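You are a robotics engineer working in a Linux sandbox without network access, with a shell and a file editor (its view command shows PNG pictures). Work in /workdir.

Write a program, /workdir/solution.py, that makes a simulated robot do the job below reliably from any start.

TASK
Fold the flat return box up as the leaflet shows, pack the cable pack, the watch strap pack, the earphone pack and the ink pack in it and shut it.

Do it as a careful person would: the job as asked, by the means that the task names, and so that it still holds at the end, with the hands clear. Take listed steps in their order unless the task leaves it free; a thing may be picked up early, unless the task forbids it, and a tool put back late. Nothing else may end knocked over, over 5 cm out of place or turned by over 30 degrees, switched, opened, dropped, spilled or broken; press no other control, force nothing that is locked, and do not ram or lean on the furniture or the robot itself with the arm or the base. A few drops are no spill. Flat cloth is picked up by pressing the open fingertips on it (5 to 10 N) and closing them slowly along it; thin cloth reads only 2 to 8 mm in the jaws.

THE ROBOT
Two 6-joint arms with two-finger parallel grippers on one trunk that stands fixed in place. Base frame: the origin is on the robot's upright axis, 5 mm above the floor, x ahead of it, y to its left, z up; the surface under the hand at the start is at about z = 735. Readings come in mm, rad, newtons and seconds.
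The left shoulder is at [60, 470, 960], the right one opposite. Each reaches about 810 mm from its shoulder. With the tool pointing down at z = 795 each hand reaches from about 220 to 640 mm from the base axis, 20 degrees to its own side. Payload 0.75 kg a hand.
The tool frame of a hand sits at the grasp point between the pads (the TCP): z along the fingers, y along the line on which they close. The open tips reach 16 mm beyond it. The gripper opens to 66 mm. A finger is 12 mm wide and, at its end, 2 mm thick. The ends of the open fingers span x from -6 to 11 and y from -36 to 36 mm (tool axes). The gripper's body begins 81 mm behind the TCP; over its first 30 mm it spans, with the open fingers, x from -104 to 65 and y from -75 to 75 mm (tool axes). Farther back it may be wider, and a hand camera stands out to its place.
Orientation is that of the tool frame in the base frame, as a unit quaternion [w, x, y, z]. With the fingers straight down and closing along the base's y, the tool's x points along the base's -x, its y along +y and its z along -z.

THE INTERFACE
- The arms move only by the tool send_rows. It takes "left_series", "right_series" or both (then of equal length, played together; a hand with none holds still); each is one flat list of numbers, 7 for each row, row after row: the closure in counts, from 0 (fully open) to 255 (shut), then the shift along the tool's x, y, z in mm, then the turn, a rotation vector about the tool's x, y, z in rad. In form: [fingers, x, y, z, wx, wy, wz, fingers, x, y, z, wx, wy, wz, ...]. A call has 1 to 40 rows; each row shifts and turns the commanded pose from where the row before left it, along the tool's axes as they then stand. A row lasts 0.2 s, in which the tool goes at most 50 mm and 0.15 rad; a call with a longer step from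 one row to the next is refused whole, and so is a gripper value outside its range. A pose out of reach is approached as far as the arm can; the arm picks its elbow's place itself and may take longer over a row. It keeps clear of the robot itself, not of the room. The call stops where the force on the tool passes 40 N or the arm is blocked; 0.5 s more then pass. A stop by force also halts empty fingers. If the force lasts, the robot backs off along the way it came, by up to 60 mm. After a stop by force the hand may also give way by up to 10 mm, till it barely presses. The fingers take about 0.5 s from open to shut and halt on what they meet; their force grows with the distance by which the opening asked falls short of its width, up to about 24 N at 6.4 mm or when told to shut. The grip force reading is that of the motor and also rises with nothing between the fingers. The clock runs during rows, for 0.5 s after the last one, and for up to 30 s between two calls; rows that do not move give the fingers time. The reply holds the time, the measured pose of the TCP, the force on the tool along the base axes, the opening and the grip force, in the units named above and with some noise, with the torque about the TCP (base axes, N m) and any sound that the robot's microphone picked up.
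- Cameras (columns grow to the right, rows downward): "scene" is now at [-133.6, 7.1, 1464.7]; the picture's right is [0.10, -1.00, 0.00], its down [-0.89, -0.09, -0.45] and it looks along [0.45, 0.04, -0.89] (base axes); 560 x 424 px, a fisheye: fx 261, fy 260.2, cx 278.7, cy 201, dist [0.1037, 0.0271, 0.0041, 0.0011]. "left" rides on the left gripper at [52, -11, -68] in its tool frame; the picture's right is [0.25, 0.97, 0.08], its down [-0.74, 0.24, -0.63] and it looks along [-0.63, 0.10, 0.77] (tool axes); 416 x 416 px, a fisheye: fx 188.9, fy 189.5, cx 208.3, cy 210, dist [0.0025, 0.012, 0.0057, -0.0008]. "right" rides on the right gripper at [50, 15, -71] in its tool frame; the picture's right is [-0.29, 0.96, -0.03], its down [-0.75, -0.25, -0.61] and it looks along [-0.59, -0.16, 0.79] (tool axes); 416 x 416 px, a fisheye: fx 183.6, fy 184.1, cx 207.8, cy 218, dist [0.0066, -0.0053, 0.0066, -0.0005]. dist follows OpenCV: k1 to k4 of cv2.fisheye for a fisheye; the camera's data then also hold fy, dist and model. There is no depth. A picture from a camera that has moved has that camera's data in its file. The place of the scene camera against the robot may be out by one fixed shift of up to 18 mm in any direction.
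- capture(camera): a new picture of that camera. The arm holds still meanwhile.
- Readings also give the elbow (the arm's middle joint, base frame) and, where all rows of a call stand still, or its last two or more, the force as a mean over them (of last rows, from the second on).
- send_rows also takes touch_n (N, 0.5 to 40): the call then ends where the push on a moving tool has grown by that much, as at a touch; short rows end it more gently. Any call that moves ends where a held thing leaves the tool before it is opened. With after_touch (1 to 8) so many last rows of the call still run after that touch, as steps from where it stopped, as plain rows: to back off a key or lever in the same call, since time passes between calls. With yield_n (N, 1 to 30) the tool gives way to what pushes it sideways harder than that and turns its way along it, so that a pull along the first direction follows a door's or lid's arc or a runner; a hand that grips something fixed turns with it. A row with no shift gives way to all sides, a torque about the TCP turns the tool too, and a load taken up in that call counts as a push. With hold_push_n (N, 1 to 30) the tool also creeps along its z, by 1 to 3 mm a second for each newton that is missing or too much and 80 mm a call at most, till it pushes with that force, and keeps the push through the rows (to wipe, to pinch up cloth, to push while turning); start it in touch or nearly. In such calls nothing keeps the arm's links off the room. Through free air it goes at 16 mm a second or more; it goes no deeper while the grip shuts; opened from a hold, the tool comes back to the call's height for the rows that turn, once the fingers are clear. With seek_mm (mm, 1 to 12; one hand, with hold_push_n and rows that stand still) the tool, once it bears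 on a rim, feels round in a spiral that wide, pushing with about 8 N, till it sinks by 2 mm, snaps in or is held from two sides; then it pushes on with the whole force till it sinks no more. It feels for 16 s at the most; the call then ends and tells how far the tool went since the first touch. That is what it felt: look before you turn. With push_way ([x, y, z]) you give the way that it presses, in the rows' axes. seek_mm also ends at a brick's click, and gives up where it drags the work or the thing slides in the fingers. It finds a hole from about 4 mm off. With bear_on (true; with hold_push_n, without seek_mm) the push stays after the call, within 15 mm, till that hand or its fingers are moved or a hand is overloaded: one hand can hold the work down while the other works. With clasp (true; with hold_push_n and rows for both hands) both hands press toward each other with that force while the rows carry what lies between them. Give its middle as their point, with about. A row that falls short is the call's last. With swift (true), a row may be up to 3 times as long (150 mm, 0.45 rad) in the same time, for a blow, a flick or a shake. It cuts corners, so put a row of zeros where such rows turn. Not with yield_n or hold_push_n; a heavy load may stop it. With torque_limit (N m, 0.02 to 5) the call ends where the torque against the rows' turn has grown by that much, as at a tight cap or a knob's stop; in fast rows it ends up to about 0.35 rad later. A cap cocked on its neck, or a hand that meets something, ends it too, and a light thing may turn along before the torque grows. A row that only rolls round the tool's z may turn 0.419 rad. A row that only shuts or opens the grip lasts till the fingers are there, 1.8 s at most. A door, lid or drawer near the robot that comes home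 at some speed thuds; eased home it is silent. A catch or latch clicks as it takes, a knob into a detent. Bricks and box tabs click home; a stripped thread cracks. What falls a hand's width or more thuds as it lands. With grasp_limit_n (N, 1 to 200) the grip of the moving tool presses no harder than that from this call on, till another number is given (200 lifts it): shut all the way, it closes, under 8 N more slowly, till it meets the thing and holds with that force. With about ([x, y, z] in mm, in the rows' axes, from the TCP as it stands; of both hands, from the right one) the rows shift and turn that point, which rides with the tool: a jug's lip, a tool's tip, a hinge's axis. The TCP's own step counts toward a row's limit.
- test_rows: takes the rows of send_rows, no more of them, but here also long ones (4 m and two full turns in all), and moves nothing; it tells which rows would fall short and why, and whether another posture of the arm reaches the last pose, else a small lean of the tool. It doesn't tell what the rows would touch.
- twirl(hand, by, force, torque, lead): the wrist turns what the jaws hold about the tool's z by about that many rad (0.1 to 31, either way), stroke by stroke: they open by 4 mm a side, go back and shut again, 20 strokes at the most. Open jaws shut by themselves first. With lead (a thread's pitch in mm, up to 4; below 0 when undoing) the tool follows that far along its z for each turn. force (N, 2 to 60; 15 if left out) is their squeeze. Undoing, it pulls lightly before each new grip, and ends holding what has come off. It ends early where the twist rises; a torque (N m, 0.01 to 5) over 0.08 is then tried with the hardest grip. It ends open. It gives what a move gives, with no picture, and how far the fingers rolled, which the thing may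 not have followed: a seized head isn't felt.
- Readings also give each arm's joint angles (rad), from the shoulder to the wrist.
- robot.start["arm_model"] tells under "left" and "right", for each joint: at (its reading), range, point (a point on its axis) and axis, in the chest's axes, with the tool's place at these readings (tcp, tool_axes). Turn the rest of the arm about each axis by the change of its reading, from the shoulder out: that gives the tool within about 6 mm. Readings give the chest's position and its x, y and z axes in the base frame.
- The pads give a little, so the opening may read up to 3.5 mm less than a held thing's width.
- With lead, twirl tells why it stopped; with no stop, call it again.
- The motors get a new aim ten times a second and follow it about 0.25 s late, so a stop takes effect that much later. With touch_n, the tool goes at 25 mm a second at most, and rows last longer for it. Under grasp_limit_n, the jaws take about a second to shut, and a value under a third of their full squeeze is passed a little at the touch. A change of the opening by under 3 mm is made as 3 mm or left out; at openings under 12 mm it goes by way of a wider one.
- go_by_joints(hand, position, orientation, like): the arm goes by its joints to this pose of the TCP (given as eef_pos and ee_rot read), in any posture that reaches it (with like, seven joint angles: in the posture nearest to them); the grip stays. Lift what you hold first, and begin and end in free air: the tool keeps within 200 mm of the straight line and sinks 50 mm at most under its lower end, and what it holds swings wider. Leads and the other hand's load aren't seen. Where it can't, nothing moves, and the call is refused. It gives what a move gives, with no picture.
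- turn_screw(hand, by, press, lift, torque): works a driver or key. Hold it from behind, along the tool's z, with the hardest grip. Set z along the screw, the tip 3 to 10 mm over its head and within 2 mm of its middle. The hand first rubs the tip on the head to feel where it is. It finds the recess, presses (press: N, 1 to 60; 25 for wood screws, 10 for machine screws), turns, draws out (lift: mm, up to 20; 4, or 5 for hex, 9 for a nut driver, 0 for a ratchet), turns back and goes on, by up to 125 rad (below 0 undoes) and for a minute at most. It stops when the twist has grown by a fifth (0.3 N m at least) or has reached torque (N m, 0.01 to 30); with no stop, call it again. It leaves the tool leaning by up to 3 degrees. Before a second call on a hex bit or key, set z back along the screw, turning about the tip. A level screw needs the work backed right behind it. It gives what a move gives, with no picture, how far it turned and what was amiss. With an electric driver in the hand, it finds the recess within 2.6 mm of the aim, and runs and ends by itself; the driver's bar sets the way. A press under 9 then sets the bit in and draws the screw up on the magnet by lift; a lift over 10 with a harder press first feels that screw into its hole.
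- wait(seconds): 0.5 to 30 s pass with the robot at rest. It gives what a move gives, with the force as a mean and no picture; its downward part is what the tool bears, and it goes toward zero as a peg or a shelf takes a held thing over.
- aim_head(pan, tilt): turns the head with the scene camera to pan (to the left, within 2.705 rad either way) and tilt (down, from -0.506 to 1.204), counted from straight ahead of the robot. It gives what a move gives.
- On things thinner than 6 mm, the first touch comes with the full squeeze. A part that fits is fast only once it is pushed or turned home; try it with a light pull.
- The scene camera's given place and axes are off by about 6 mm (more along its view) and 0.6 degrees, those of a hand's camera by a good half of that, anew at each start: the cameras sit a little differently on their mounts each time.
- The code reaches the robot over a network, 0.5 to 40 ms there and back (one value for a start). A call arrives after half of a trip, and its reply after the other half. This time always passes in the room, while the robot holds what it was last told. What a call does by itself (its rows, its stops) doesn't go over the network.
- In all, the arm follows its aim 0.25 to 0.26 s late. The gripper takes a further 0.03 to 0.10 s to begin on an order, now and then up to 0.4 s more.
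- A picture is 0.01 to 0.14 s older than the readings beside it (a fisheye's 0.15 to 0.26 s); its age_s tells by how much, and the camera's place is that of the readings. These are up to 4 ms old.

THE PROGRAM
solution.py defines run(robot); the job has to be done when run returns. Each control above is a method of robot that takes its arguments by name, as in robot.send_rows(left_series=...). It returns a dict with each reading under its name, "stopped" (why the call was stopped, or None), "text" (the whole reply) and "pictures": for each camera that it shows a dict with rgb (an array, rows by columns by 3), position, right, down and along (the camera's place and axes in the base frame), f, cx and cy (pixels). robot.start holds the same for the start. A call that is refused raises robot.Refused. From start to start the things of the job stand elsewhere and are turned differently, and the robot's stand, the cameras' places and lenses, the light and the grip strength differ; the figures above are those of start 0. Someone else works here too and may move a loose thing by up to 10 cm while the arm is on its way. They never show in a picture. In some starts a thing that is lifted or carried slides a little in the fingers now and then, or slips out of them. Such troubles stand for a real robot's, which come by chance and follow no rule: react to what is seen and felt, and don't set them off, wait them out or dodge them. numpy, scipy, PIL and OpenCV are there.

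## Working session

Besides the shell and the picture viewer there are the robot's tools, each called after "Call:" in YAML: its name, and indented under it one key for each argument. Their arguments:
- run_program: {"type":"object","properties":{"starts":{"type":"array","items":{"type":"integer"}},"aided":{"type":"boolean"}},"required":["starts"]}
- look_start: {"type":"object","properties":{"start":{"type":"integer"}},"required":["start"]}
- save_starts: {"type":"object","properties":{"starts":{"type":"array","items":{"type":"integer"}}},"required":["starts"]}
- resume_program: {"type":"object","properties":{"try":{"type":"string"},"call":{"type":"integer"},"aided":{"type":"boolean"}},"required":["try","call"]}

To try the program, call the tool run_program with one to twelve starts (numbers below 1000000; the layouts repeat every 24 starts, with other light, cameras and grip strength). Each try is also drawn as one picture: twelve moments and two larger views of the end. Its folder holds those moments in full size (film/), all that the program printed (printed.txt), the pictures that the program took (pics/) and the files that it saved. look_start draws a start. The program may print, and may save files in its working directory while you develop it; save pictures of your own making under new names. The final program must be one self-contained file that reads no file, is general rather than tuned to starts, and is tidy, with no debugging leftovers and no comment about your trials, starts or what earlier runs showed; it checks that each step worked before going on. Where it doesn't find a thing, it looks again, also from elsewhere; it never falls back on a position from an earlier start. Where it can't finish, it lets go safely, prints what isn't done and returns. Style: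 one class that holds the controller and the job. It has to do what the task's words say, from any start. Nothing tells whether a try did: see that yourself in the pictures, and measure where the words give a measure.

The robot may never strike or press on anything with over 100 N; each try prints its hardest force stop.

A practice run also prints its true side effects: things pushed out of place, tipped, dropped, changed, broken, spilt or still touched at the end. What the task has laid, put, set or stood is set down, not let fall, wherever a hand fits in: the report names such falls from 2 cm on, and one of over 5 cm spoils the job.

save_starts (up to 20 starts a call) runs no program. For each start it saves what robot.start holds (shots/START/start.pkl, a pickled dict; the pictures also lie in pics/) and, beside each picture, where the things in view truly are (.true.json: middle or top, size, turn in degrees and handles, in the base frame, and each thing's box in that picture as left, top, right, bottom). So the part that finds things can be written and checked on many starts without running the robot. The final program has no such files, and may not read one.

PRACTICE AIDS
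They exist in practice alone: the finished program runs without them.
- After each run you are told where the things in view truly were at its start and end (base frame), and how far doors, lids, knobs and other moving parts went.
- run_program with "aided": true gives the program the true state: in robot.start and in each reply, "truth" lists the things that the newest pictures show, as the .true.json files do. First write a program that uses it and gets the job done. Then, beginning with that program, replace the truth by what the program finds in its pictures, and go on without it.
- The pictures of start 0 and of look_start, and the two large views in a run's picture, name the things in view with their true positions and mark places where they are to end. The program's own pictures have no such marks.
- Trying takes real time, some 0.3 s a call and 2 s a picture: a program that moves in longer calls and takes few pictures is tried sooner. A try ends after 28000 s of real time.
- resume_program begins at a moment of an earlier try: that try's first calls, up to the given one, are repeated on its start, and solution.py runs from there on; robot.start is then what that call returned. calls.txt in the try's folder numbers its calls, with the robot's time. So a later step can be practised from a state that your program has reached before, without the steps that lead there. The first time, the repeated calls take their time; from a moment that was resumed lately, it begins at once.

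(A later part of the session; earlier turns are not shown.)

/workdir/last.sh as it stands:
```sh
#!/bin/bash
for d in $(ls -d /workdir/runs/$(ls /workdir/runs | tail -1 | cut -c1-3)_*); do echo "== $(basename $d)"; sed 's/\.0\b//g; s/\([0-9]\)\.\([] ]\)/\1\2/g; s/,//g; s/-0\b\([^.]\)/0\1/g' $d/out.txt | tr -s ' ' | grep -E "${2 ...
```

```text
truly, at the end (base frame, mm): flat return box middle [436.0, -306.0, 743.0], turned -122.0 degrees; cable pack middle [478.0, -291.0, 754.0], turned -31.0 degrees; flat return box inside top [438.0, -307.0, 745.0], turned -122.0 degrees; earphone pack middle [434.0, -361.0, 754.0], turned 146.0 degrees; ink pack middle [438.0, -258.0, 754.0], turned -30.0 degrees; flat return box right lid wing middle [397.0, -376.0, 772.0], turned to 96.3 degrees (shut 90.0, open 0.0); flat return box right side middle [390.0, -380.0, 766.0], turned to 89.2 degrees (shut 90.0, open 0.0); flat return box right back ear middle [460.0, -393.0, 766.0], turned to 89.3 degrees (shut 90.0, open 0.0); flat return box lid middle [442.0, -310.0, 789.0], turned to 92.4 degrees (shut 90.0, open 0.0); flat return box wall top middle [380.0, -271.0, 788.0], turned to 89.2 degrees (shut 90.0, open 0.0); flat return box lid flap middle [387.0, -275.0, 771.0], turned to 85.6 degrees (shut 90.0, open 0.0); flat return box inner wall middle [383.0, -273.0, 766.0], turned to 91.4 degrees (shut 90.0, open 0.0); flat return box back wall middle [496.0, -343.0, 766.0], turned to 87.2 degrees (shut 90.0, open 0.0); flat return box front wall middle [378.0, -269.0, 766.0], turned to 89.4 degrees (shut 90.0, open 0.0); flat return box left back ear middle [525.0, -289.0, 766.0], turned to 89.3 degrees (shut 90.0, open 0.0); flat return box left lid wing middle [483.0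, -240.0, 772.0], turned to 95.1 degrees (shut 90.0, open 0.0)
truly, parts that move: flat return box right side turns from 90 (shut) to 0 (open) degrees: 0 at the start, 0 to 145.5 on the way, 89.2 at the end; flat return box right back ear turns from 90 (shut) to 0 (open) degrees: 0 at the start, -26.1 to 154 on the way, 89.3 at the end; flat return box back wall turns from 90 (shut) to 0 (open) degrees: -0 at the start, -0.8 to 90.6 on the way, 87.2 at the end; flat return box right lid wing turns from 90 (shut) to 0 (open) degrees: 0 at the start, -0.7 to 172 on the way, 96.3 at the end; flat return box right front ear turns from 90 (shut) to 0 (open) degrees: -0 at the start, -26.1 to 152.5 on the way, 89.6 at the end; flat return box lid turns from 90 (shut) to 0 (open) degrees: 0 at the start, -1.6 to 92.7 on the way, 92.4 at the end; flat return box front wall turns from 90 (shut) to 0 (open) degrees: -0 at the start, -0.1 to 90.7 on the way, 89.4 at the end; flat return box wall top turns from 90 (shut) to 0 (open) degrees: -0 at the start, -0 to 89.2 on the way, 89.2 at the end

start 166: the program ran to its end; ended at 1347 s after 660 calls; force stops 1, the hardest at 52 N; side effects: none; picture: runs/154_start166/film.png
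truly, at the start (base frame, mm): flat return box middle [407.0, -302.0, 734.0], turned -66.0 degrees; cable pack middle [433.0, 28.0, 746.0], turned 129.0 degrees; flat return box inside top [408.0, -302.0, 736.0], turned -66.0 degrees; watch strap pack middle [437.0, -52.0, 745.0], turned 100.0 degrees; earphone pack middle [305.0, 40.0, 746.0], turned -170.0 degrees; ink pack middle [308.0, -36.0, 746.0], turned 85.0 degrees; flat return box right back ear middle [534.0, -366.0, 734.0], turned to 0.0 degrees (shut 90.0, open 0.0); flat return box right side middle [450.0, -402.0, 734.0], turned to 0.0 degrees (shut 90.0, open 0.0); flat return box back wall middle [491.0, -266.0, 734.0], turned to -0.0 degrees (shut 90.0, open 0.0); goods tray middle [368.0, -8.0, 739.0], turned -90.0 degrees; flat return box right lid wing middle [612.0, -321.0, 734.0], turned to 0.0 degrees (shut 90.0, open 0.0); flat return box lid middle [570.0, -231.0, 734.0], turned to 0.0 degrees (shut 90.0, open 0.0); flat return box right front ear middle [364.0, -440.0, 734.0], turned to -0.0 degrees (shut 90.0, open 0.0); flat return box front wall middle [323.0, -339.0, 734.0], turned to -0.0 degrees (shut 90.0, open 0.0); flat return box left back ear middle [447.0, -166.0, 734.0], turned to 0.0 degrees (shut 90.0, open 0.0); flat return box left side middle [363.0, -202.0, 734.0], turned to 0.0 degrees (shut 90.0, open 0.0)
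truly, at the end (base frame, mm): flat return box middle [433.0, -315.0, 734.0], turned -123.0 degrees; flat return box inside top [435.0, -316.0, 736.0], turned -123.0 degrees; ink pack middle [436.0, -266.0, 746.0], turned 149.0 degrees; flat return box right lid wing middle [394.0, -384.0, 762.0], turned to 100.5 degrees (shut 90.0, open 0.0); flat return box right side middle [387.0, -388.0, 757.0], turned to 89.6 degrees (shut 90.0, open 0.0); flat return box lid middle [439.0, -319.0, 779.0], turned to 93.1 degrees (shut 90.0, open 0.0); flat return box wall top middle [378.0, -280.0, 779.0], turned to 89.1 degrees (shut 90.0, open 0.0); flat return box lid flap middle [385.0, -284.0, 760.0], turned to 85.2 degrees (shut 90.0, open 0.0); flat return box inner wall middle [381.0, -281.0, 757.0], turned to 91.2 degrees (shut 90.0, open 0.0); flat return box front wall middle [375.0, -278.0, 757.0], turned to 89.4 degrees (shut 90.0, open 0.0); flat return box left side middle [480.0, -242.0, 757.0], turned to 89.6 degrees (shut 90.0, open 0.0); goods tray middle [365.0, -9.0, 739.0], turned -91.0 degrees; red t-shirt middle [622.0, 236.0, 770.0], its own corners (two of the hem, then the upper outer ends) [[554.0, 240.0, 738.0], [615.0, 236.0, 738.0], [660.0, 148.0, 739.0], [563.0, 296.0, 738.0]], the middle of its top edge [725.0, 217.0, 738.0], 19% lying open; returns basket middle [631.0, 228.0, 765.0], turned -88.0 degrees
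truly, parts that move: flat return box right back ear turns from 90 (shut) to 0 (open) degrees: 0 at the start, -27.2 to 152.7 on the way, 88 at the end; flat return box right side turns from 90 (shut) to 0 (open) degrees: 0 at the start, 0 to 147.4 on the way, 89.6 at the end; flat return box back wall turns from 90 (shut) to 0 (open) degrees: -0 at the start, -1.5 to 91 on the way, 87.2 at the end; flat return box right lid wing turns from 90 (shut) to 0 (open) degrees: 0 at the start, -0.4 to 172 on the way, 100.5 at the end; flat return box lid turns from 90 (shut) to 0 (open) degrees: 0 at the start, -2.5 to 93.7 on the way, 93.1 at the end; flat return box right front ear turns from 90 (shut) to 0 (open) degrees: -0 at the start, -26.7 to 153.3 on the way, 89.6 at the end; flat return box front wall turns from 90 (shut) to 0 (open) degrees: -0 at the start, -0.1 to 90.7 on the way, 89.4 at the end; flat return box left back ear turns from 90 (shut) to 0 (open) degrees: 0 at the start, -23.9 to 152.9 on the way, 89.4 at the end

start 167: the program ran to its end; ended at 1176 s after 570 calls; force stops 0; side effects: none; picture: runs/154_start167/film.png
truly, at the start (base frame, mm): flat return box middle [487.0, -244.0, 747.0], turned -121.0 degrees; cable pack middle [463.0, 113.0, 758.0], turned -91.0 degrees; flat return box inside top [489.0, -245.0, 748.0], turned -121.0 degrees; watch strap pack middle [491.0, 43.0, 758.0], turned 2.0 degrees; earphone pack middle [346.0, 125.0, 759.0], turned -72.0 degrees; ink pack middle [347.0, 35.0, 758.0], turned 109.0 degrees; flat return box front wall middle [408.0, -197.0, 747.0], turned to -0.0 degrees (shut 90.0, open 0.0); flat return box wall top middle [386.0, -183.0, 747.0], turned to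 -0.0 degrees (shut 90.0, open 0.0); flat return box inner wall middle [365.0, -170.0, 747.0], turned to 0.0 degrees (shut 90.0, open 0.0); flat return box left front ear middle [463.0, -102.0, 747.0], turned to -0.0 degrees (shut 90.0, open 0.0); goods tray middle [419.0, 83.0, 751.0], turned -91.0 degrees; flat return box right front ear middle [350.0, -289.0, 747.0], turned to -0.0 degrees (shut 90.0, open 0.0); flat return box left side middle [543.0, -151.0, 747.0], turned to 0.0 degrees (shut 90.0, open 0.0); flat return box right side middle [431.0, -338.0, 747.0], turned to 0.0 degrees (shut 90.0, open 0.0); flat return box back wall middle [566.0, -291.0, 747.0], turned to -0.0 degrees (shut 90.0, open 0.0); flat return box left back ear middle [621.0, -198.0, 747.0], turned to 0.0 degrees (shut 90.0, open 0.0)
truly, at the end (base frame, mm): flat return box middle [423.0, -307.0, 747.0], turned -123.0 degrees; cable pack middle [467.0, -291.0, 758.0], turned -32.0 degrees; flat return box inside top [424.0, -308.0, 748.0], turned -123.0 degrees; earphone pack middle [422.0, -354.0, 759.0], turned -33.0 degrees; ink pack middle [426.0, -260.0, 758.0], turned 147.0 degrees; flat return box right lid wing middle [383.0, -376.0, 776.0], turned to 100.9 degrees (shut 90.0, open 0.0); flat return box right side middle [375.0, -380.0, 770.0], turned to 89.2 degrees (shut 90.0, open 0.0); flat return box right back ear middle [444.0, -395.0, 770.0], turned to 89.3 degrees (shut 90.0, open 0.0); flat return box lid middle [429.0, -311.0, 792.0], turned to 92.6 degrees (shut 90.0, open 0.0); flat return box wall top middle [368.0, -271.0, 792.0], turned to 89.1 degrees (shut 90.0, open 0.0); flat return box back wall middle [481.0, -346.0, 770.0], turned to 87.2 degrees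 (shut 90.0, open 0.0); flat return box lid flap middle [374.0, -275.0, 774.0], turned to 85.4 degrees (shut 90.0, open 0.0); flat return box inner wall middle [370.0, -273.0, 770.0], turned to 91.5 degrees (shut 90.0, open 0.0); flat return box front wall middle [365.0, -269.0, 770.0], turned to 89.4 degrees (shut 90.0, open 0.0); goods tray middle [407.0, 80.0, 751.0], turned -92.0 degrees; flat return box left back ear middle [512.0, -293.0, 770.0], turned to 89.3 degrees (shut 90.0, open 0.0)
truly, parts that move: flat return box front wall turns from 90 (shut) to 0 (open) degrees: -0 at the start, -0.1 to 90.6 on the way, 89.4 at the end; flat return box wall top turns from 90 (shut) to 0 (open) degrees: -0 at the start, -1.4 to 89.1 on the way, 89.1 at the end; flat return box inner wall turns from 90 (shut) to 0 (open) degrees: 0 at the start, -0.2 to 128.5 on the way, 91.5 at the end; flat return box left front ear turns from 90 (shut) to 0 (open) degrees: -0 at the start, -25.7 to 152.3 on the way, 89.6 at the end; flat return box right front ear turns from 90 (shut) to 0 (open) degrees: -0 at the start, -29.7 to 152.7 on the way, 89.6 at the end; flat return box left side turns from 90 (shut) to 0 (open) degrees: 0 at the start, 0 to 147.1 on the way, 89.4 at the end; flat return box right side turns from 90 (shut) to 0 (open) degrees: 0 at the start, 0 to 147 on the way, 89.2 at the end; flat return box back wall turns from 90 (shut) to 0 (open) degrees: -0 at the start, -1.1 to 90.6 on the way, 87.2 at the end

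start 168: the program ran to its end; ended at 1129 s after 545 calls; force stops 0; side effects: none; picture: runs/154_start168/film.png
truly, at the start (base frame, mm): flat return box middle [328.0, -184.0, 737.0], turned -73.0 degrees; cable pack middle [410.0, 170.0, 748.0], turned -80.0 degrees; flat return box inside top [330.0, -183.0, 738.0], turned -73.0 degrees; watch strap pack middle [404.0, 101.0, 747.0], turned -84.0 degrees; earphone pack middle [311.0, 173.0, 749.0], turned -91.0 degrees; ink pack middle [325.0, 89.0, 749.0], turned 40.0 degrees; flat return box left side middle [297.0, -79.0, 737.0], turned to 0.0 degrees (shut 90.0, open 0.0); flat return box back wall middle [416.0, -157.0, 737.0], turned to -0.0 degrees (shut 90.0, open 0.0); flat return box left back ear middle [384.0, -53.0, 737.0], turned to 0.0 degrees (shut 90.0, open 0.0); flat return box front wall middle [241.0, -210.0, 737.0], turned to -0.0 degrees (shut 90.0, open 0.0); flat return box left front ear middle [207.0, -107.0, 737.0], turned to -0.0 degrees (shut 90.0, open 0.0); flat return box wall top middle [216.0, -218.0, 737.0], turned to -0.0 degrees (shut 90.0, open 0.0); flat return box right side middle [360.0, -288.0, 737.0], turned to 0.0 degrees (shut 90.0, open 0.0); flat return box inner wall middle [192.0, -225.0, 737.0], turned to 0.0 degrees (shut 90.0, open 0.0); goods tray middle [362.0, 147.0, 741.0], turned -86.0 degrees; flat return box lid middle [499.0, -132.0, 737.0], turned to 0.0 degrees (shut 90.0, open 0.0)
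truly, at the end (base frame, mm): flat return box middle [426.0, -307.0, 737.0], turned -123.0 degrees; cable pack middle [471.0, -287.0, 747.0], turned -32.0 degrees; flat return box inside top [428.0, -308.0, 738.0], turned -123.0 degrees; earphone pack middle [423.0, -359.0, 748.0], turned -33.0 degrees; ink pack middle [429.0, -256.0, 748.0], turned 148.0 degrees; flat return box right lid wing middle [386.0, -377.0, 765.0], turned to 95.8 degrees (shut 90.0, open 0.0); flat return box right side middle [379.0, -380.0, 760.0], turned to 89.4 degrees (shut 90.0, open 0.0); flat return box right back ear middle [449.0, -394.0, 760.0], turned to 89.3 degrees (shut 90.0, open 0.0); flat return box lid middle [432.0, -311.0, 782.0], turned to 92.6 degrees (shut 90.0, open 0.0); goods tray middle [362.0, 147.0, 741.0], turned -86.0 degrees; flat return box wall top middle [371.0, -271.0, 782.0], turned to 87.5 degrees (shut 90.0, open 0.0); flat return box back wall middle [485.0, -345.0, 760.0], turned to 87.2 degrees (shut 90.0, open 0.0); flat return box lid flap middle [377.0, -276.0, 764.0], turned to 85.4 degrees (shut 90.0, open 0.0); flat return box inner wall middle [374.0, -273.0, 760.0], turned to 93.1 degrees (shut 90.0, open 0.0); flat return box front wall middle [368.0, -270.0, 760.0], turned to 89.4 degrees (shut 90.0, open 0.0); flat return box left back ear middle [515.0, -291.0, 760.0], turned to 89.3 degrees (shut 90.0, open 0.0)
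truly, parts that move: flat return box left side turns from 90 (shut) to 0 (open) degrees: 0 at the start, 0 to 146.1 on the way, 89.1 at the end; flat return box back wall turns from 90 (shut) to 0 (open) degrees: -0 at the start, -1.2 to 90.6 on the way, 87.2 at the end; flat return box left back ear turns from 90 (shut) to 0 (open) degrees: 0 at the start, -23.4 to 153.4 on the way, 89.3 at the end; flat return box front wall turns from 90 (shut) to 0 (open) degrees: -0 at the start, -0.1 to 90.7 on the way, 89.4 at the end; flat return box left front ear turns from 90 (shut) to 0 (open) degrees: -0 at the start, -23 to 152.3 on the way, 89.6 at the end; flat return box wall top turns from 90 (shut) to 0 (open) degrees: -0 at the start, -1.4 to 87.5 on the way, 87.5 at the end; flat return box right side turns from 90 (shut) to 0 (open) degrees: 0 at the start, 0 to 147.3 on the way, 89.4 at the end; flat return box inner wall turns from 90 (shut) to 0 (open) degrees: 0 at the start, 0 to 129.3 on the way, 93.1 at the end

start 169: the program ran to its end; ended at 1232 s after 588 calls; force stops 0; side effects: none; picture: runs/154_start169/film.png
truly, at the start (base frame, mm): flat return box middle [343.0, -191.0, 744.0], turned -106.0 degrees; cable pack middle [370.0, 57.0, 756.0], turned -146.0 degrees; flat return box inside top [345.0, -192.0, 745.0], turned -106.0 degrees; watch strap pack middle [375.0, 141.0, 756.0], turned -53.0 degrees; earphone pack middle [481.0, 36.0, 756.0], turned -149.0 degrees; ink pack middle [484.0, 135.0, 756.0], turned -168.0 degrees; goods tray middle [422.0, 88.0, 748.0], turned 82.0 degrees; flat return box back wall middle [431.0, -216.0, 744.0], turned to -0.0 degrees (shut 90.0, open 0.0); flat return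 box left side middle [373.0, -86.0, 744.0], turned to 0.0 degrees (shut 90.0, open 0.0); flat return box front wall middle [255.0, -166.0, 744.0], turned to -0.0 degrees (shut 90.0, open 0.0); flat return box left back ear middle [460.0, -111.0, 744.0], turned to 0.0 degrees (shut 90.0, open 0.0); flat return box right side middle [314.0, -296.0, 744.0], turned to 0.0 degrees (shut 90.0, open 0.0); flat return box right back ear middle [401.0, -321.0, 744.0], turned to 0.0 degrees (shut 90.0, open 0.0); flat return box wall top middle [230.0, -159.0, 744.0], turned to -0.0 degrees (shut 90.0, open 0.0); flat return box left front ear middle [282.0, -61.0, 744.0], turned to -0.0 degrees (shut 90.0, open 0.0); flat return box lid middle [515.0, -239.0, 744.0], turned to -0.0 degrees (shut 90.0, open 0.0)
truly, at the end (base frame, mm): flat return box inside top [428.0, -312.0, 745.0], turned -123.0 degrees; ink pack middle [428.0, -259.0, 755.0], turned -31.0 degrees; flat return box right lid wing middle [386.0, -381.0, 772.0], turned to 95.2 degrees (shut 90.0, open 0.0); flat return box right side middle [379.0, -384.0, 767.0], turned to 89.6 degrees (shut 90.0, open 0.0); flat return box lid middle [433.0, -315.0, 789.0], turned to 92.7 degrees (shut 90.0, open 0.0); flat return box wall top middle [372.0, -275.0, 789.0], turned to 91.5 degrees (shut 90.0, open 0.0); flat return box back wall middle [485.0, -350.0, 767.0], turned to 87.2 degrees (shut 90.0, open 0.0); flat return box lid flap middle [379.0, -279.0, 771.0], turned to 86.8 degrees (shut 90.0, open 0.0); flat return box inner wall middle [375.0, -277.0, 767.0], turned to 87.6 degrees (shut 90.0, open 0.0); flat return box front wall middle [369.0, -273.0, 767.0], turned to 89.3 degrees (shut 90.0, open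 0.0); goods tray middle [419.0, 88.0, 748.0], turned 82.0 degrees; flat return box left back ear middle [516.0, -296.0, 767.0], turned to 89.4 degrees (shut 90.0, open 0.0); flat return box left lid wing middle [475.0, -246.0, 772.0], turned to 94.7 degrees (shut 90.0, open 0.0); flat return box left side middle [474.0, -239.0, 767.0], turned to 89.6 degrees (shut 90.0, open 0.0)
truly, parts that move: flat return box back wall turns from 90 (shut) to 0 (open) degrees: -0 at the start, -1.1 to 90.6 on the way, 87.2 at the end; flat return box left side turns from 90 (shut) to 0 (open) degrees: 0 at the start, -0.1 to 145.9 on the way, 89.6 at the end; flat return box front wall turns from 90 (shut) to 0 (open) degrees: -0 at the start, -0.3 to 90.7 on the way, 89.3 at the end; flat return box left back ear turns from 90 (shut) to 0 (open) degrees: 0 at the start, -22.9 to 153.2 on the way, 89.4 at the end; flat return box right side turns from 90 (shut) to 0 (open) degrees: 0 at the start, 0 to 147.9 on the way, 89.6 at the end; flat return box right back ear turns from 90 (shut) to 0 (open) degrees: 0 at the start, -27.8 to 152.5 on the way, 89.4 at the end; flat return box wall top turns from 90 (shut) to 0 (open) degrees: -0 at the start, -2.4 to 92.9 on the way, 91.5 at the end; flat return box left front ear turns from 90 (shut) to 0 (open) degrees: -0 at the start, -22.6 to 159.4 on the way, 89.6 at the end

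start 170: the program ran to its end; ended at 1208 s after 600 calls; force stops 0; side effects: goods tray was pushed out of place; picture: runs/154_start170/film.png
truly, at the start (base frame, mm): flat return box middle [451.0, -268.0, 745.0], turned -133.0 degrees; cable pack middle [393.0, -22.0, 756.0], turned -171.0 degrees; flat return box inside top [452.0, -269.0, 747.0], turned -133.0 degrees; watch strap pack middle [329.0, 12.0, 756.0], turned 2.0 degrees; earphone pack middle [486.0, 44.0, 758.0], turned 75.0 degrees; ink pack middle [422.0, 102.0, 757.0], turned 129.0 degrees; flat return box front wall middle [384.0, -206.0, 745.0], turned to -0.0 degrees (shut 90.0, open 0.0); flat return box wall top middle [364.0, -189.0, 745.0], turned to -0.0 degrees (shut 90.0, open 0.0); flat return box inner wall middle [346.0, -171.0, 745.0], turned to 0.0 degrees (shut 90.0, open 0.0); flat return box right front ear middle [308.0, -285.0, 745.0], turned to -0.0 degrees (shut 90.0, open 0.0); flat return box right side middle [377.0, -349.0, 745.0], turned to 0.0 degrees (shut 90.0, open 0.0); flat return box left front ear middle [455.0, -124.0, 745.0], turned to -0.0 degrees (shut 90.0, open 0.0); flat return box left side middle [525.0, -188.0, 745.0], turned to 0.0 degrees (shut 90.0, open 0.0); flat return box back wall middle [519.0, -330.0, 745.0], turned to -0.0 degrees (shut 90.0, open 0.0); goods tray middle [404.0, 31.0, 750.0], turned 125.0 degrees; flat return box right back ear middle [445.0, -410.0, 745.0], turned to 0.0 degrees (shut 90.0, open 0.0)
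truly, at the end (base frame, mm): flat return box middle [327.0, -142.0, 745.0], turned -174.0 degrees; cable pack middle [370.0, -167.0, 756.0], turned -83.0 degrees; flat return box inside top [327.0, -143.0, 747.0], turned -174.0 degrees; watch strap pack middle [291.0, -120.0, 755.0], turned 96.0 degrees; earphone pack middle [291.0, -171.0, 757.0], turned 96.0 degrees; ink pack middle [368.0, -114.0, 756.0], turned 97.0 degrees; flat return box lid flap middle [334.0, -208.0, 911.0], turned to 72.7 degrees (shut 90.0, open 0.0); flat return box right lid wing middle [255.0, -224.0, 845.0], turned to 95.8 degrees (shut 90.0, open 0.0); flat return box lid middle [337.0, -232.0, 844.0], turned to 45.5 degrees (shut 90.0, open 0.0); flat return box left lid wing middle [414.0, -207.0, 845.0], turned to 98.5 degrees (shut 90.0, open 0.0); flat return box right back ear middle [274.0, -214.0, 768.0], turned to 88.9 degrees (shut 90.0, open 0.0); flat return box back wall middle [336.0, -225.0, 763.0], turned to 50.4 degrees (shut 90.0, open 0.0); goods tray middle [327.0, 185.0, 750.0], turned 125.0 degrees; flat return box right side middle [241.0, -151.0, 768.0], turned to 90.5 degrees (shut 90.0, open 0.0); flat return box left back ear middle [395.0, -201.0, 768.0], turned to 89.4 degrees (shut 90.0, open 0.0); flat return box wall top middle [320.0, -76.0, 791.0], turned to 78.6 degrees (shut 90.0, open 0.0)
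truly, parts that move: flat return box front wall turns from 90 (shut) to 0 (open) degrees: -0 at the start, -0.1 to 90.7 on the way, 89.5 at the end; flat return box wall top turns from 90 (shut) to 0 (open) degrees: -0 at the start, -0 to 86.2 on the way, 78.6 at the end; flat return box inner wall turns from 90 (shut) to 0 (open) degrees: 0 at the start, -0.1 to 126.2 on the way, 100.3 at the end; flat return box right front ear turns from 90 (shut) to 0 (open) degrees: -0 at the start, -29 to 153.4 on the way, 89.6 at the end; flat return box right side turns from 90 (shut) to 0 (open) degrees: 0 at the start, 0 to 148.6 on the way, 90.5 at the end; flat return box left front ear turns from 90 (shut) to 0 (open) degrees: -0 at the start, -28.3 to 151.6 on the way, 89.6 at the end; flat return box left side turns from 90 (shut) to 0 (open) degrees: 0 at the start, 0 to 146.8 on the way, 89.4 at the end; flat return box back wall turns from 90 (shut) to 0 (open) degrees: -0 at the start, -1.2 to 90.6 on the way, 50.4 at the end

start 171: the program ran to its end; ended at 1243 s after 593 calls; force stops 0; side effects: none; picture: runs/154_start171/film.png
truly, at the start (base frame, mm): flat return box middle [336.0, -150.0, 745.0], turned 178.0 degrees; cable pack middle [326.0, 67.0, 756.0], turned 176.0 degrees; flat return box inside top [336.0, -151.0, 746.0], turned 178.0 degrees; watch strap pack middle [352.0, 150.0, 756.0], turned -91.0 degrees; earphone pack middle [420.0, 80.0, 758.0], turned -179.0 degrees; ink pack middle [449.0, 161.0, 757.0], turned -91.0 degrees; goods tray middle [391.0, 103.0, 749.0], turned 88.0 degrees; flat return box inner wall middle [340.0, -7.0, 745.0], turned to 0.0 degrees (shut 90.0, open 0.0); flat return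 box wall top middle [340.0, -32.0, 745.0], turned to -0.0 degrees (shut 90.0, open 0.0); flat return box front wall middle [339.0, -58.0, 745.0], turned to -0.0 degrees (shut 90.0, open 0.0); flat return box right front ear middle [230.0, -52.0, 745.0], turned to -0.0 degrees (shut 90.0, open 0.0); flat return box right side middle [227.0, -147.0, 745.0], turned to 0.0 degrees (shut 90.0, open 0.0); flat return box left front ear middle [448.0, -59.0, 745.0], turned to -0.0 degrees (shut 90.0, open 0.0); flat return box right back ear middle [225.0, -238.0, 745.0], turned to 0.0 degrees (shut 90.0, open 0.0); flat return box back wall middle [334.0, -242.0, 745.0], turned to -0.0 degrees (shut 90.0, open 0.0); flat return box left side middle [445.0, -153.0, 745.0], turned to 0.0 degrees (shut 90.0, open 0.0)
truly, at the end (base frame, mm): flat return box inside top [432.0, -311.0, 746.0], turned -123.0 degrees; ink pack middle [431.0, -262.0, 756.0], turned -31.0 degrees; flat return box right lid wing middle [390.0, -380.0, 773.0], turned to 95.1 degrees (shut 90.0, open 0.0); flat return box right side middle [383.0, -383.0, 767.0], turned to 90.1 degrees (shut 90.0, open 0.0); flat return box lid middle [437.0, -314.0, 790.0], turned to 92.5 degrees (shut 90.0, open 0.0); flat return box wall top middle [375.0, -274.0, 790.0], turned to 90.4 degrees (shut 90.0, open 0.0); flat return box lid flap middle [382.0, -279.0, 772.0], turned to 86.2 degrees (shut 90.0, open 0.0); flat return box inner wall middle [378.0, -276.0, 768.0], turned to 89.4 degrees (shut 90.0, open 0.0); flat return box front wall middle [372.0, -273.0, 767.0], turned to 89.4 degrees (shut 90.0, open 0.0); goods tray middle [388.0, 104.0, 749.0], turned 88.0 degrees; flat return box left side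 middle [478.0, -238.0, 767.0], turned to 89.5 degrees (shut 90.0, open 0.0); red t-shirt middle [627.0, 353.0, 780.0], its own corners (two of the hem, then the upper outer ends) [[560.0, 364.0, 748.0], [620.0, 354.0, 749.0], [655.0, 261.0, 750.0], [574.0, 419.0, 748.0]], the middle of its top edge [727.0, 323.0, 749.0], 19% lying open; returns basket middle [635.0, 344.0, 773.0], turned -94.0 degrees
truly, parts that move: flat return box inner wall turns from 90 (shut) to 0 (open) degrees: 0 at the start, 0 to 127.9 on the way, 89.4 at the end; flat return box wall top turns from 90 (shut) to 0 (open) degrees: -0 at the start, -2.5 to 91.1 on the way, 90.4 at the end; flat return box front wall turns from 90 (shut) to 0 (open) degrees: -0 at the start, -0.1 to 90.6 on the way, 89.4 at the end; flat return box right front ear turns from 90 (shut) to 0 (open) degrees: -0 at the start, -26.4 to 153.6 on the way, 89.6 at the end; flat return box right side turns from 90 (shut) to 0 (open) degrees: 0 at the start, 0 to 147.3 on the way, 90.1 at the end; flat return box left front ear turns from 90 (shut) to 0 (open) degrees: -0 at the start, -22.9 to 153.9 on the way, 89.6 at the end; flat return box right back ear turns from 90 (shut) to 0 (open) degrees: 0 at the start, -26.9 to 151.5 on the way, 89.4 at the end; flat return box back wall turns from 90 (shut) to 0 (open) degrees: -0 at the start, -1.3 to 90.6 on the way, 87.2 at the end
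```

```bash
cd /workdir && ./last.sh 14 'finish|FAIL|BAD|>> [0-9]+ send stopped.*(force|block)|: [a-z]|TIGHT' | grep -v 'LEFT$\|click click\|TIGHT None' | cut -c1-150
```

```text
== 154_start160
hold: at [ -0.6 -65.9 48.9]
tip: z [741 741 741 741 741 741 741 741]
MARK 562 finish 1151
== 154_start161
hold: at [ 0.5 -68.3 47.2]
tip: z [739 739 739 739 739 739 739 739]
MARK 571 finish 1208
== 154_start162
 >> 80 send stopped in row 5 (right hand): the force on the tool passed its limit at 40 N (the readings are from after the stop)
hold: at [ 0.9 -65.4 48.7]
tip: z [740 740 740 740 740 740 740 740]
MARK 595 finish 1260
== 154_start163
hold: at [ -1.4 -65.3 47.4]
cable pack: it slipped from the fingers
cable pack: a finger is blocked
 BAD 446 survey 158/57
 BAD 448 survey 262/137
 BAD 488 survey 162/56
 BAD 490 survey 260/136
earphone pack: a finger is blocked
FAIL 556 RuntimeError("the earphone pack isn't to be seen") [('steps' 77) ('pack_all' 1430) ('stow' 88) ('stow' 1407) ('hover' 1385)]
== 154_start164
hold: at [ -1.8 -65.2 50.5]
tip: z [732 732 732 732 732 732 732 732]
MARK 582 finish 1209
== 154_start165
hold: at [ -0.7 -65.1 48.5]
tip: z [743 743 743 743 743 743 743 743]
MARK 576 finish 1185
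== 154_start166
right side: it slipped from the fingers
hold: at [ -0.5 -63 49.5]
earphone pack: a finger is blocked
tip: z [734 734 734 734 734 734 734 735]
 BAD 571 survey 38/25
tip: z [734 734 734 734 734 734 734 734]
 >> 591 send stopped in row 1 (right hand): the force on the tool passed its limit at 52 N (the readings are from after the stop)
lid: a hand ran into something
tip: z [734 734 734 734 734 734 734 734]
MARK 660 finish 1347
== 154_start167
hold: at [ -2.2 -66.6 47.5]
tip: z [747 747 747 747 747 747 747 747]
MARK 570 finish 1176
== 154_start168
hold: at [ -1 -66.7 48.4]
tip: z [737 737 737 737 737 737 737 737]
MARK 545 finish 1129
== 154_start169
hold: at [ 0.9 -65.8 48.7]
tip: z [744 744 744 744 744 744 744 744]
MARK 588 finish 1232
== 154_start170
hold: at [ 1 -66 48.9]
tip: z [745 745 745 745 745 745 745 746]
lid: the flap doesn't go in
tip: z [745 745 745 745 745 745 745 745]
lid: the flap doesn't go in
tip: z [745 745 745 745 745 745 745 745]
lid: the flap doesn't go in
FAIL 600 RuntimeError("the lid doesn't stay folded") [('steps' 77) ('shut' 1498) ('bend' 934) ('require' 255)]
== 154_start171
hold: at [ 0.1 -67.4 44.7]
tip: z [745 745 745 745 745 745 745 745]
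MARK 593 finish 1242
```

```bash
cd /workdir && cat lg.sh; for s in 163 166 170; do echo == $s; sed 's/\.0\b//g; s/\([0-9]\)\.\([] ]\)/\1\2/g; s/,//g' runs/154_start$s/out.txt | tr -s ' ' | sed -n '/MARK.*fold_front/,$p' | grep -v 'LEFT$' | cut -c1-130 | head -70; done
```

```text
#!/bin/bash
# lg.sh try_start from to
sed 's/\.0\b//g; s/\([0-9]\)\.\([] ]\)/\1\2/g; s/,//g; s/-0\b\([^.]\)/0\1/g' /workdir/runs/$1/out.txt | tr -s ' ' | awk -v a=${2:-0} -v b=${3:-9999} '{n=($1==">>"||$1=="MARK"||$1=="FAIL"||$1=="BAD")?$2:$1; if(n+0>0)c=n+0; if(c>=a&&c<=b)print}'
== 163
MARK 249 fold_front 524
258 547s [ 320 -151 -168] e 0 1 -0 147/0
hold: at [ -1.4 -65.3 47.4]
264 560s [ 320 -150 -168] e 1 1 -0 105/0
276 590s [ 320 -150 -168] e 1 2 -0 120/0 rbe=89(89)
286 620s [ 319 -150 -168] e 0 2 0 104/0 lbe=89(89)
296 655s [ 316 -149 -169] e -0 1 -0 114/0 wt=85(78) iw=95(101) bw=39(38)
303 670s [ 315 -150 -169] e -1 0 -0 148/0 wt=85(78) iw=95(101)
315 698s [ 316 -150 -170] e -0 1 0 120/0 wt=85(78) iw=95(101) rw=67(65)
325 726s [ 317 -150 -169] e 1 0 -0 107/0 wt=85(78) iw=95(101) rw=90
339 769s [ 316 -149 -170] e -0 0 -0 114/1 wt=85(78) iw=95(101) rw=90(96) lw=68
349 793s [ 313 -150 -172] e 0 -0 1 143/0 wt=85(78) iw=95(101) rw=90(96) lw=88
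360 818s [ 311 -149 -173] e -2 0 -0 155/0 wt=85(78) iw=95(101) flap=58(58) rw=90(96)
MARK 361 fold_back 825
365 832s [ 312 -151 -173] e -0 0 0 210/0 wt=85(78) iw=95(101)
cable pack: it slipped from the fingers
394 882s [ 310 -151 -173] e -3 -0 -0 108/0 wt=85(78) iw=95(101)
 396 cable r [358 -44 94 32 67] q-0.00 e 7 15 a-5 s-6 -2
cable pack: a finger is blocked
411 907s [ 325 -221 -172] e -0 0 -0 111/20 wt=85(93) iw=95(86) bw=38(5)
 417 cable r [351 -53 98 30 65] q0.01 e -1 4 a1 s-8 -4
442 950s cable [-40 35] [19 65]
 BAD 446 survey 158/57
 BAD 448 survey 262/137
450 966s [ 325 -222 -172] e -0 -0 -0 173/37 wt=85(93) iw=95(86) bw=38(5)
484 1021s watch [ 28 -26] [33 73]
 BAD 488 survey 162/56
 BAD 490 survey 260/136
492 1038s [ 325 -222 -172] e -0 -0 -0 175/37 wt=85(93) iw=95(86) bw=39(5)
earphone pack: a finger is blocked
FAIL 556 RuntimeError("the earphone pack isn't to be seen") [('steps' 77) ('pack_all' 1430) ('stow' 88) ('stow' 1407) ('hover' 138
TIGHT None
== 166
MARK 244 fold_front 529
253 552s [ 320 -153 -168] e -2 0 -0 164/4
hold: at [ -0.5 -63 49.5]
259 565s [ 321 -153 -168] e -1 0 0 112/0
271 594s [ 321 -153 -168] e -1 -0 -0 130/0 rbe=89(89)
283 626s [ 320 -153 -168] e -1 -0 -0 123/0 lbe=90(89)
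294 662s [ 321 -154 -169] e -2 -0 0 132/3 wt=85(78) iw=95(101) bw=37(37)
301 677s [ 321 -156 -169] e -2 -1 0 145/0 wt=85(78) iw=95(100)
312 705s [ 322 -155 -169] e -2 -1 0 148/0 wt=85(78) iw=95(100) rw=66(65)
320 735s [ 322 -154 -170] e -1 1 -0 156/0 wt=85(79) iw=95(100) rw=100
334 777s [ 321 -154 -170] e -2 -1 0 142/1 wt=85(79) iw=95(100) lw=66
342 799s [ 320 -155 -170] e -2 -1 0 139/0 wt=85(79) iw=95(100) lw=95
354 825s [ 320 -153 -170] e -3 0 0 207/0 wt=85(79) iw=95(100) flap=58
MARK 355 fold_back 831
359 838s [ 321 -156 -171] e -1 -1 0 187/0 wt=85(78) iw=95(100)
394 891s cable [-36 28] [38 65]
398 900s [ 321 -156 -171] e -1 -2 0 188/0 wt=85(78) iw=95(100)
 433 watch r [ 263 -121 9 28 69] q0.17 e -24 15 a89 s-3 2
 441 watch r [ 284 -137 101 30 65] q0.16 e -3 -1 a1 s-1 -2
441 965s watch [ 33 -25] [30 65]
445 975s [ 321 -156 -171] e -1 -2 0 186/0 wt=85(78) iw=95(100)
earphone pack: a finger is blocked
486 1040s [ 323 -151 -171] e -2 -1 -0 191/0 wt=85(78) iw=95(100) rbe=89(84)
503 1060s earph [43 26] [43 49]
507 1070s [ 323 -152 -171] e -1 -1 0 193/0 wt=85(78) iw=95(100) rbe=89(84)
538 1119s ink p [-45 -25] [38 49]
MARK 538 pack_all 1119
540 1123s [ 321 -152 -171] e -3 -2 1 181/0 wt=85(78) iw=95(100) rbe=89(84)
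tip: z [734 734 734 734 734 734 734 735]
 BAD 571 survey 38/25
573 1179s [ 324 -148 -172] e -0 1 -0 304/0 wt=85(78) bw=51(52) lid=53(52) flap=65(65)
tip: z [734 734 734 734 734 734 734 734]
 >> 591 send stopped in row 1 (right hand): the force on the tool passed its limit at 52 N (the readings are from after the stop)
lid: a hand ran into something
596 1220s [ 325 -150 -172] e -2 -3 0 127/4 wt=85(78) bw=55(52) lid=49(52) flap=56(27)
tip: z [734 734 734 734 734 734 734 734]
629 1275s [ 324 -144 -174] e -1 -0 -0 178/0 wt=85(78) iw=95(101) bw=88(87) lid=87(94) flap=89(86)
MARK 634 shut 1288
640 1304s [ 437 -313 -123] e -0 -1 -0 119/0 lid=88(93)
659 1342s [ 436 -313 -123] e 0 -0 -0 170/2 wt=85(89) lid=89(93) flap=89(85)
MARK 660 finish 1347
TIGHT None
== 170
MARK 237 fold_front 498
246 521s [ 325 -152 -167] e -2 1 -0 172/9
hold: at [ 1 -66 48.9]
253 535s [ 326 -153 -168] e -2 0 0 113/1
263 563s [ 326 -153 -168] e -2 1 -0 151/1 rbe=89(89)
274 594s [ 326 -153 -168] e -2 1 0 135/0 lbe=88(89)
285 629s [ 325 -154 -168] e -2 1 -0 129/1 wt=85(78) iw=95(100) bw=38(38)
291 643s [ 328 -158 -168] e -1 0 0 139/0 wt=85(78) iw=95(100)
303 671s [ 328 -157 -169] e -1 1 0 206/1 wt=85(78) iw=95(100) rw=67(66)
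313 695s [ 329 -157 -169] e -1 0 0 152/0 wt=85(78) iw=95(100) rw=92(96)
325 722s [ 329 -158 -169] e 0 -1 0 215/0 wt=85(78) iw=95(100) lw=67(65)
334 752s [ 325 -157 -172] e -1 -0 0 208/1 wt=85(79) iw=95(100) rw=92(96) lw=98
344 777s [ 324 -156 -172] e -2 1 0 184/0 wt=85(79) iw=95(100) flap=59(58) rw=92(96)
MARK 345 fold_back 783
349 790s [ 325 -158 -172] e -1 0 0 237/0 wt=85(79) iw=95(100) rw=92(96)
383 845s cable [-41 26] [37 65]
387 854s [ 324 -158 -172] e -1 -0 1 246/0 wt=85(79) iw=95(100) rw=92(96)
 419 watch r [ 286 -135 97 30 66] q0.15 e -3 -0 a-1 s-2 -4
419 907s watch [ 34 -29] [32 69]
423 917s [ 324 -156 -172] e -1 -0 -0 251/0 wt=85(79) iw=95(100) rw=92(96)
457 973s earph [38 23] [45 51]
461 983s [ 324 -156 -172] e -1 -0 0 237/0 wt=85(79) iw=95(100) rw=92(96)
493 1033s ink p [-44 -26] [37 48]
MARK 493 pack_all 1033
495 1036s [ 322 -155 -172] e -4 -1 0 185/0 wt=85(79) iw=95(100) rw=92(96)
tip: z [745 745 745 745 745 745 745 746]
lid: the flap doesn't go in
530 1093s [ 322 -152 -173] e -2 -0 1 179/0 wt=85(79) bw=52(51) lid=45(46) flap=68(68) rw=92(96)
tip: z [745 745 745 745 745 745 745 745]
lid: the flap doesn't go in
565 1150s [ 322 -148 -174] e -2 -0 -0 178/0 wt=85(79) bw=52(51) lid=45(46) flap=72(72)
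tip: z [745 745 745 745 745 745 745 745]
lid: the flap doesn't go in
600 1207s [ 323 -144 -174] e -2 0 0 179/0 wt=85(79) bw=51(50) lid=44(46) flap=73(73)
FAIL 600 RuntimeError("the lid doesn't stay folded") [('steps' 77) ('shut' 1498) ('bend' 934) ('require' 255)]
TIGHT None
```

View /workdir/runs/154_start163/film.png

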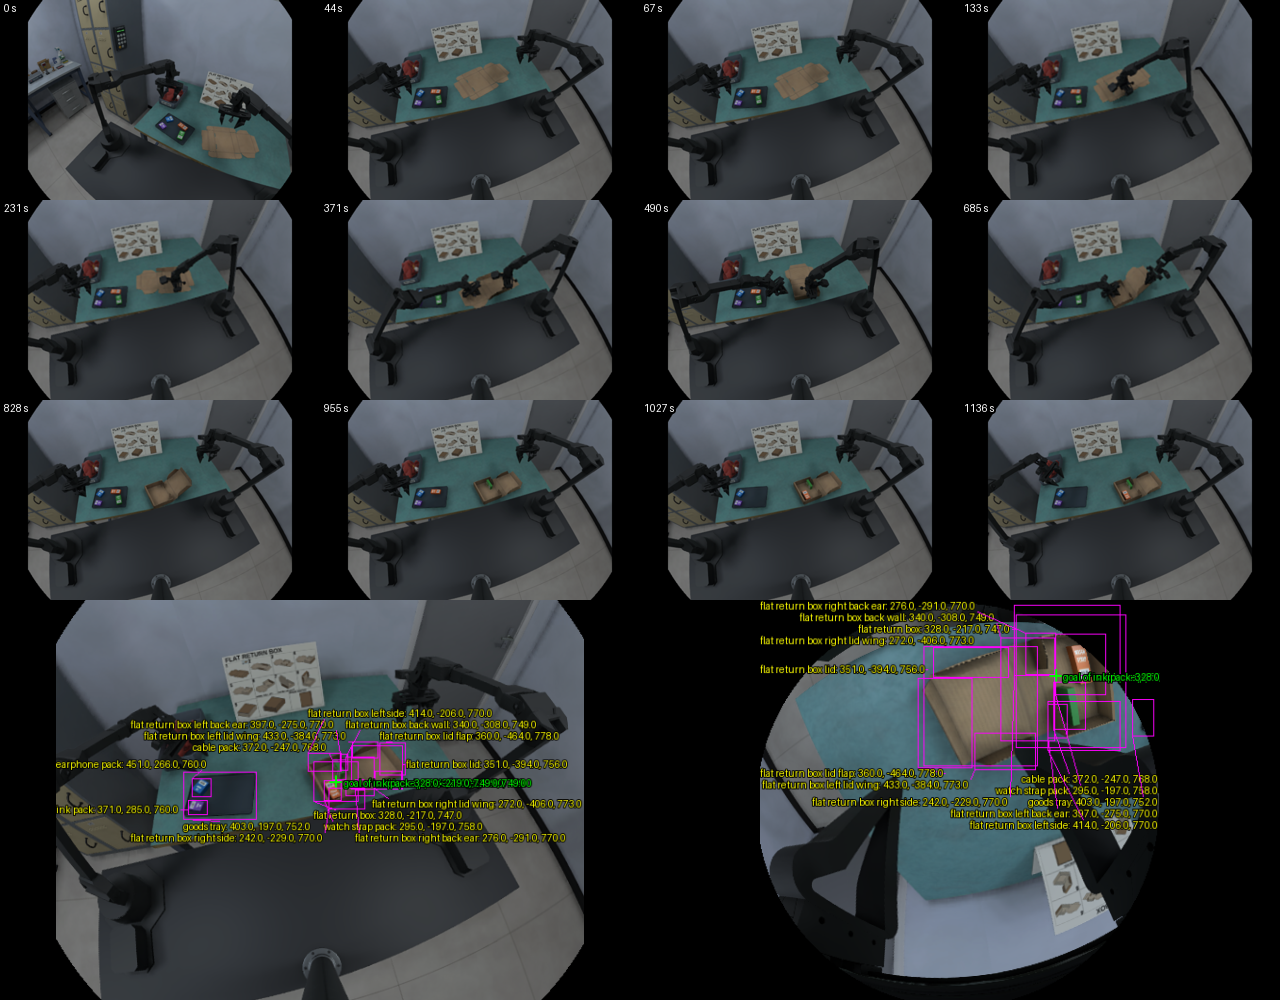

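```bash
cd /workdir && cat mont.py; ls runs/154_start163/pics | sed -n '48,90p' | tr '\n' ' '; sed -n '386,420p' runs/154_start163/calls.txt | cut -c1-150; ./lg.sh 154_start163 380 445
```

```text
import sys,cv2,numpy as np
def mont(files,cols,scale=1,crop=None,label=True):
    ims=[]
    for f in files:
        im=cv2.imread(f) if isinstance(f,str) else f
        if crop: im=im[crop[1]:crop[3],crop[0]:crop[2]]
        im=cv2.resize(im,None,fx=scale,fy=scale,interpolation=cv2.INTER_CUBIC)
        if label and isinstance(f,str): cv2.putText(im,f[-28:],(3,14),0,0.45,(0,255,255),1)
        ims.append(im)
    h=max(i.shape[0] for i in ims);w=max(i.shape[1] for i in ims)
    rows=(len(ims)+cols-1)//cols
    M=np.zeros((rows*h,cols*w,3),np.uint8)
    for k,i in enumerate(ims): M[k//cols*h:k//cols*h+i.shape[0],k%cols*w:k%cols*w+i.shape[1]]=i
    return M
if __name__=='__main__':
    cv2.imwrite(sys.argv[1],mont(sys.argv[4:],int(sys.argv[2]),float(sys.argv[3])))
053_scene.png 055_right.json 055_right.png 070_right.json 070_right.png 078_right.json 078_right.png 085_right.json 085_right.png 094_right.json 094_right.png 104_right.json 104_right.png 113_right.json 113_right.png 122_right.json 122_right.png 129_right.json 129_right.png 142_right.json 142_right.png 149_right.json 149_right.png 157_right.json 157_right.png 167_right.json 167_right.png 176_right.json 176_right.png 184_right.json 184_right.png 197_right.json 197_right.png 210_right.json 210_right.png 223_right.json 223_right.png 234_right.json 234_right.png 247_right.json 247_right.png 264_left.json 264_left.png 386 868.6 s send_rows
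387 869.4 s send_rows
388 871.0 s send_rows
389 872.5 s send_rows
390 876.6 s send_rows
391 877.5 s send_rows
392 879.5 s send_rows
393 882.0 s send_rows
394 882.1 s capture
395 884.0 s send_rows
396 884.0 s capture
397 891.5 s send_rows
398 892.3 s send_rows
399 892.3 s capture
400 894.0 s send_rows
401 894.7 s send_rows
402 895.5 s send_rows
403 895.6 s capture
404 897.3 s send_rows
405 898.2 s send_rows
406 899.0 s send_rows
407 900.5 s send_rows
408 901.6 s send_rows
409 903.6 s send_rows
410 907.0 s send_rows
411 907.0 s capture
412 910.0 s send_rows
413 910.0 s capture
414 912.7 s send_rows
415 913.4 s send_rows
416 914.1 s send_rows
417 914.2 s capture
418 920.4 s send_rows
419 920.4 s capture
420 926.5 s send_rows
 >> 390 send stopped in row 13 (right hand): LEFT
cable pack: it slipped from the fingers
394 882s [ 310 -151 -173] e -3 0 0 108/0 wt=85(78) iw=95(101)
 396 cable r [358 -44 94 32 67] q-0.00 e 7 15 a-5 s-6 -2
cable pack: a finger is blocked
411 907s [ 325 -221 -172] e 0 0 0 111/20 wt=85(93) iw=95(86) bw=38(5)
 417 cable r [351 -53 98 30 65] q0.01 e -1 4 a1 s-8 -4
442 950s cable [-40 35] [19 65]
```

```bash
cd /workdir && sed -n '/def survey/,$p' src/2_sight.py
```

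```text
    def survey(self, folds=(), focus=ZERO):
        """Finds the box and its folds anew; `folds` holds the angles expected of those just worked on."""
        spreads, before = dict(DRIFT), self.state.copy()
        for name, angle in dict(folds).items():
            self.state[FOLD[name]], spreads[FOLD[name]] = angle, 2 if name == "wall top" else 12
        self.doubt[BOX_YAW + 1:] = self.doubt[:, BOX_YAW + 1:] = 0
        for slot in (*DRIFT, *FOLD.values()):
            self.doubt[slot, slot] += spreads.get(slot, .8 if abs(self.state[slot]) > 5 else .3) ** 2
        for attempt in range(3):
            self.overlook(RIGHT, self.place(focus), 150 + max(45, self.box_height()) + 60 * attempt)
            pictures = [self.capture(RIGHT)]
            guesses = [self.state, before, self.scan(pictures, self.state, folds)] if folds else [self.state]
            if self.update(pictures, guesses, spreads):
                return
            self.park(RIGHT)
            pictures.append(self.capture(SCENE))
            spreads.update({slot: 12 for slot in FOLD.values() if attempt})
            for slot in spreads:
                self.doubt[slot, slot] += 30 ** 2
            guesses = [self.scan(pictures, guess, FOLD if attempt else folds) for guess in (self.state, self.search(pictures[1]))]
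            if self.update(pictures, guesses, spreads):
                return
        raise RuntimeError("the box isn't to be made out")

    # ---------------------------------------------------------------- the tray and the packs in the pictures

    def find_tray(self):
        """The rectangle along which the table darkens most, how clear each side is, and the picture."""
        self.park(*HANDS)
        picture = self.capture(SCENE)
        places = vec(400, 60, self.state[BOX_Z] + TRAY_HEIGHT / 2) + grid(420, 3)[32:-32]
        shade = sample((.9 - picture["light"].clip(.63, .9)) / .27, self.pixels(picture, places, self.state))
        tray, drops = find_rectangle(shade, places, TRAY if self.tray is None else self.tray[4:], 12)
        require(drops.mean() > .3, "the tray isn't to be seen")
        return tray, drops, picture

    def footprint(self, picture, pack, around, reach):
        """The rectangle near a place that shows a pack's colour at its foot and at its top, and how clear it is."""
        colour = np.dstack([picture["warmth"], picture["yellow"]]) - GREY
        along, across = colour @ unit(vec(*pack.colour)), colour @ unit(vec(-pack.colour[1], pack.colour[0]))
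        bright = picture["light"] * np.exp(np.maximum(colour[..., 0], -colour[..., 1]).clip(0))
        share = ((along - .5 * np.abs(across)) / norm(pack.colour)).clip(0, 1) * bright.clip(0, 1)
        places = vec(*around[:2], self.state[BOX_Z]) + grid(reach + 50, 1.5)
        label = cv2.getStructuringElement(cv2.MORPH_ELLIPSE, (37, 37))
        levels = [cv2.morphologyEx(sample(share, self.pixels(picture, places + height * UP, self.state)), cv2.MORPH_CLOSE, label)
                  for height in (10, 21)]
        block, drops = find_rectangle(np.minimum(*levels), places, pack.size, 4)
        return block, np.sort(drops)[:2].mean()

    def recognise(self, picture, pack, around, reach):
        """Like `footprint`, but where glare washes the colour out, by the print seen on the pack before."""
        def marks(places):
            pixels = self.pixels(picture, places + 18 * UP, self.state)
            top = np.dstack([sample(layer, pixels) for layer in layers])
            top = cv2.GaussianBlur(top, (0, 0), 1) - cv2.GaussianBlur(top, (0, 0), 4)
            top[::2] += .01  # a blank area would match anything
            return top

        layers = .8 * np.log(picture["light"], dtype=np.float32), picture["warmth"], picture["yellow"]
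        block, clearness = self.footprint(picture, pack, around, reach)
        best, face, size = self.faces.get(pack, (.2, None, None))
        if clearness > best:
            x, y = np.int32(32.5 - block[4:] / 3)
            self.faces[pack] = clearness, marks(block[:3] + grid(45, 1.5) @ turn(UP, block[3]).T)[x:-x, y:-y], block[4:]
        if clearness > .15 or face is None:
            return block, clearness
        found = []
        for yaw in range(0, 360, 5):
            places = vec(*around[:2], block[2]) + grid(reach + 40, 1.5) @ turn(UP, yaw).T
            _, fit, _, (y, x) = cv2.minMaxLoc(cv2.matchTemplate(marks(places), face, cv2.TM_CCOEFF_NORMED))
            found.append((fit, vec(*places[x + len(face) // 2, y + face.shape[1] // 2], yaw, *size)))
        fit, match = max(found, key=lambda pair: pair[0])
        return (match, .15) if fit > .7 else (block, clearness)
```

```bash
cd /workdir/runs/154_start163/pics && ls | grep png | awk -F_ '$1>=380' | tr '\n' ' '; python ../../../mont.py ../../../v/a.png 3 1 394_right.png 396_right.png 399_scene.png 403_right.png 411_right.png 417_right.png
```

```text
386_right.png 396_right.png 408_right.png 411_scene.png 413_right.png 418_left.png 432_right.png 443_right.png 445_right.png 448_right.png 452_right.png 460_right.png 462_right.png 466_right.png 469_scene.png 473_right.png 477_right.png 492_right.png 494_scene.png 496_right.png 498_scene.png 500_right.png 505_left.png 520_right.png 535_right.png 537_scene.png 539_right.png 541_scene.png 543_right.png 548_left.png 550_left.png 554_left.png 562_left.png 564_left.png 567_left.png 571_left.png 573_scene.png 577_left.png 580_left.png 583_left.png 585_left.png 589_left.png 592_left.png 594_left.png 596_scene.png 599_left.png 602_left.png 605_left.png 607_left.png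 [ WARN:0@0.017] global loadsave.cpp:275 findDecoder imread_('394_right.png'): can't open/read file: check file path/integrity
Traceback (most recent call last):
  File "/workdir/runs/154_start163/pics/../../../mont.py", line 16, in <module>
    cv2.imwrite(sys.argv[1],mont(sys.argv[4:],int(sys.argv[2]),float(sys.argv[3])))
                            ~~~~^^^^^^^^^^^^^^^^^^^^^^^^^^^^^^^^^^^^^^^^^^^^^^^^^^
  File "/workdir/runs/154_start163/pics/../../../mont.py", line 7, in mont
    im=cv2.resize(im,None,fx=scale,fy=scale,interpolation=cv2.INTER_CUBIC)
cv2.error: OpenCV(4.12.0) /io/opencv/modules/imgproc/src/resize.cpp:4208: error: (-215:Assertion failed) !ssize.empty() in function 'resize'
```

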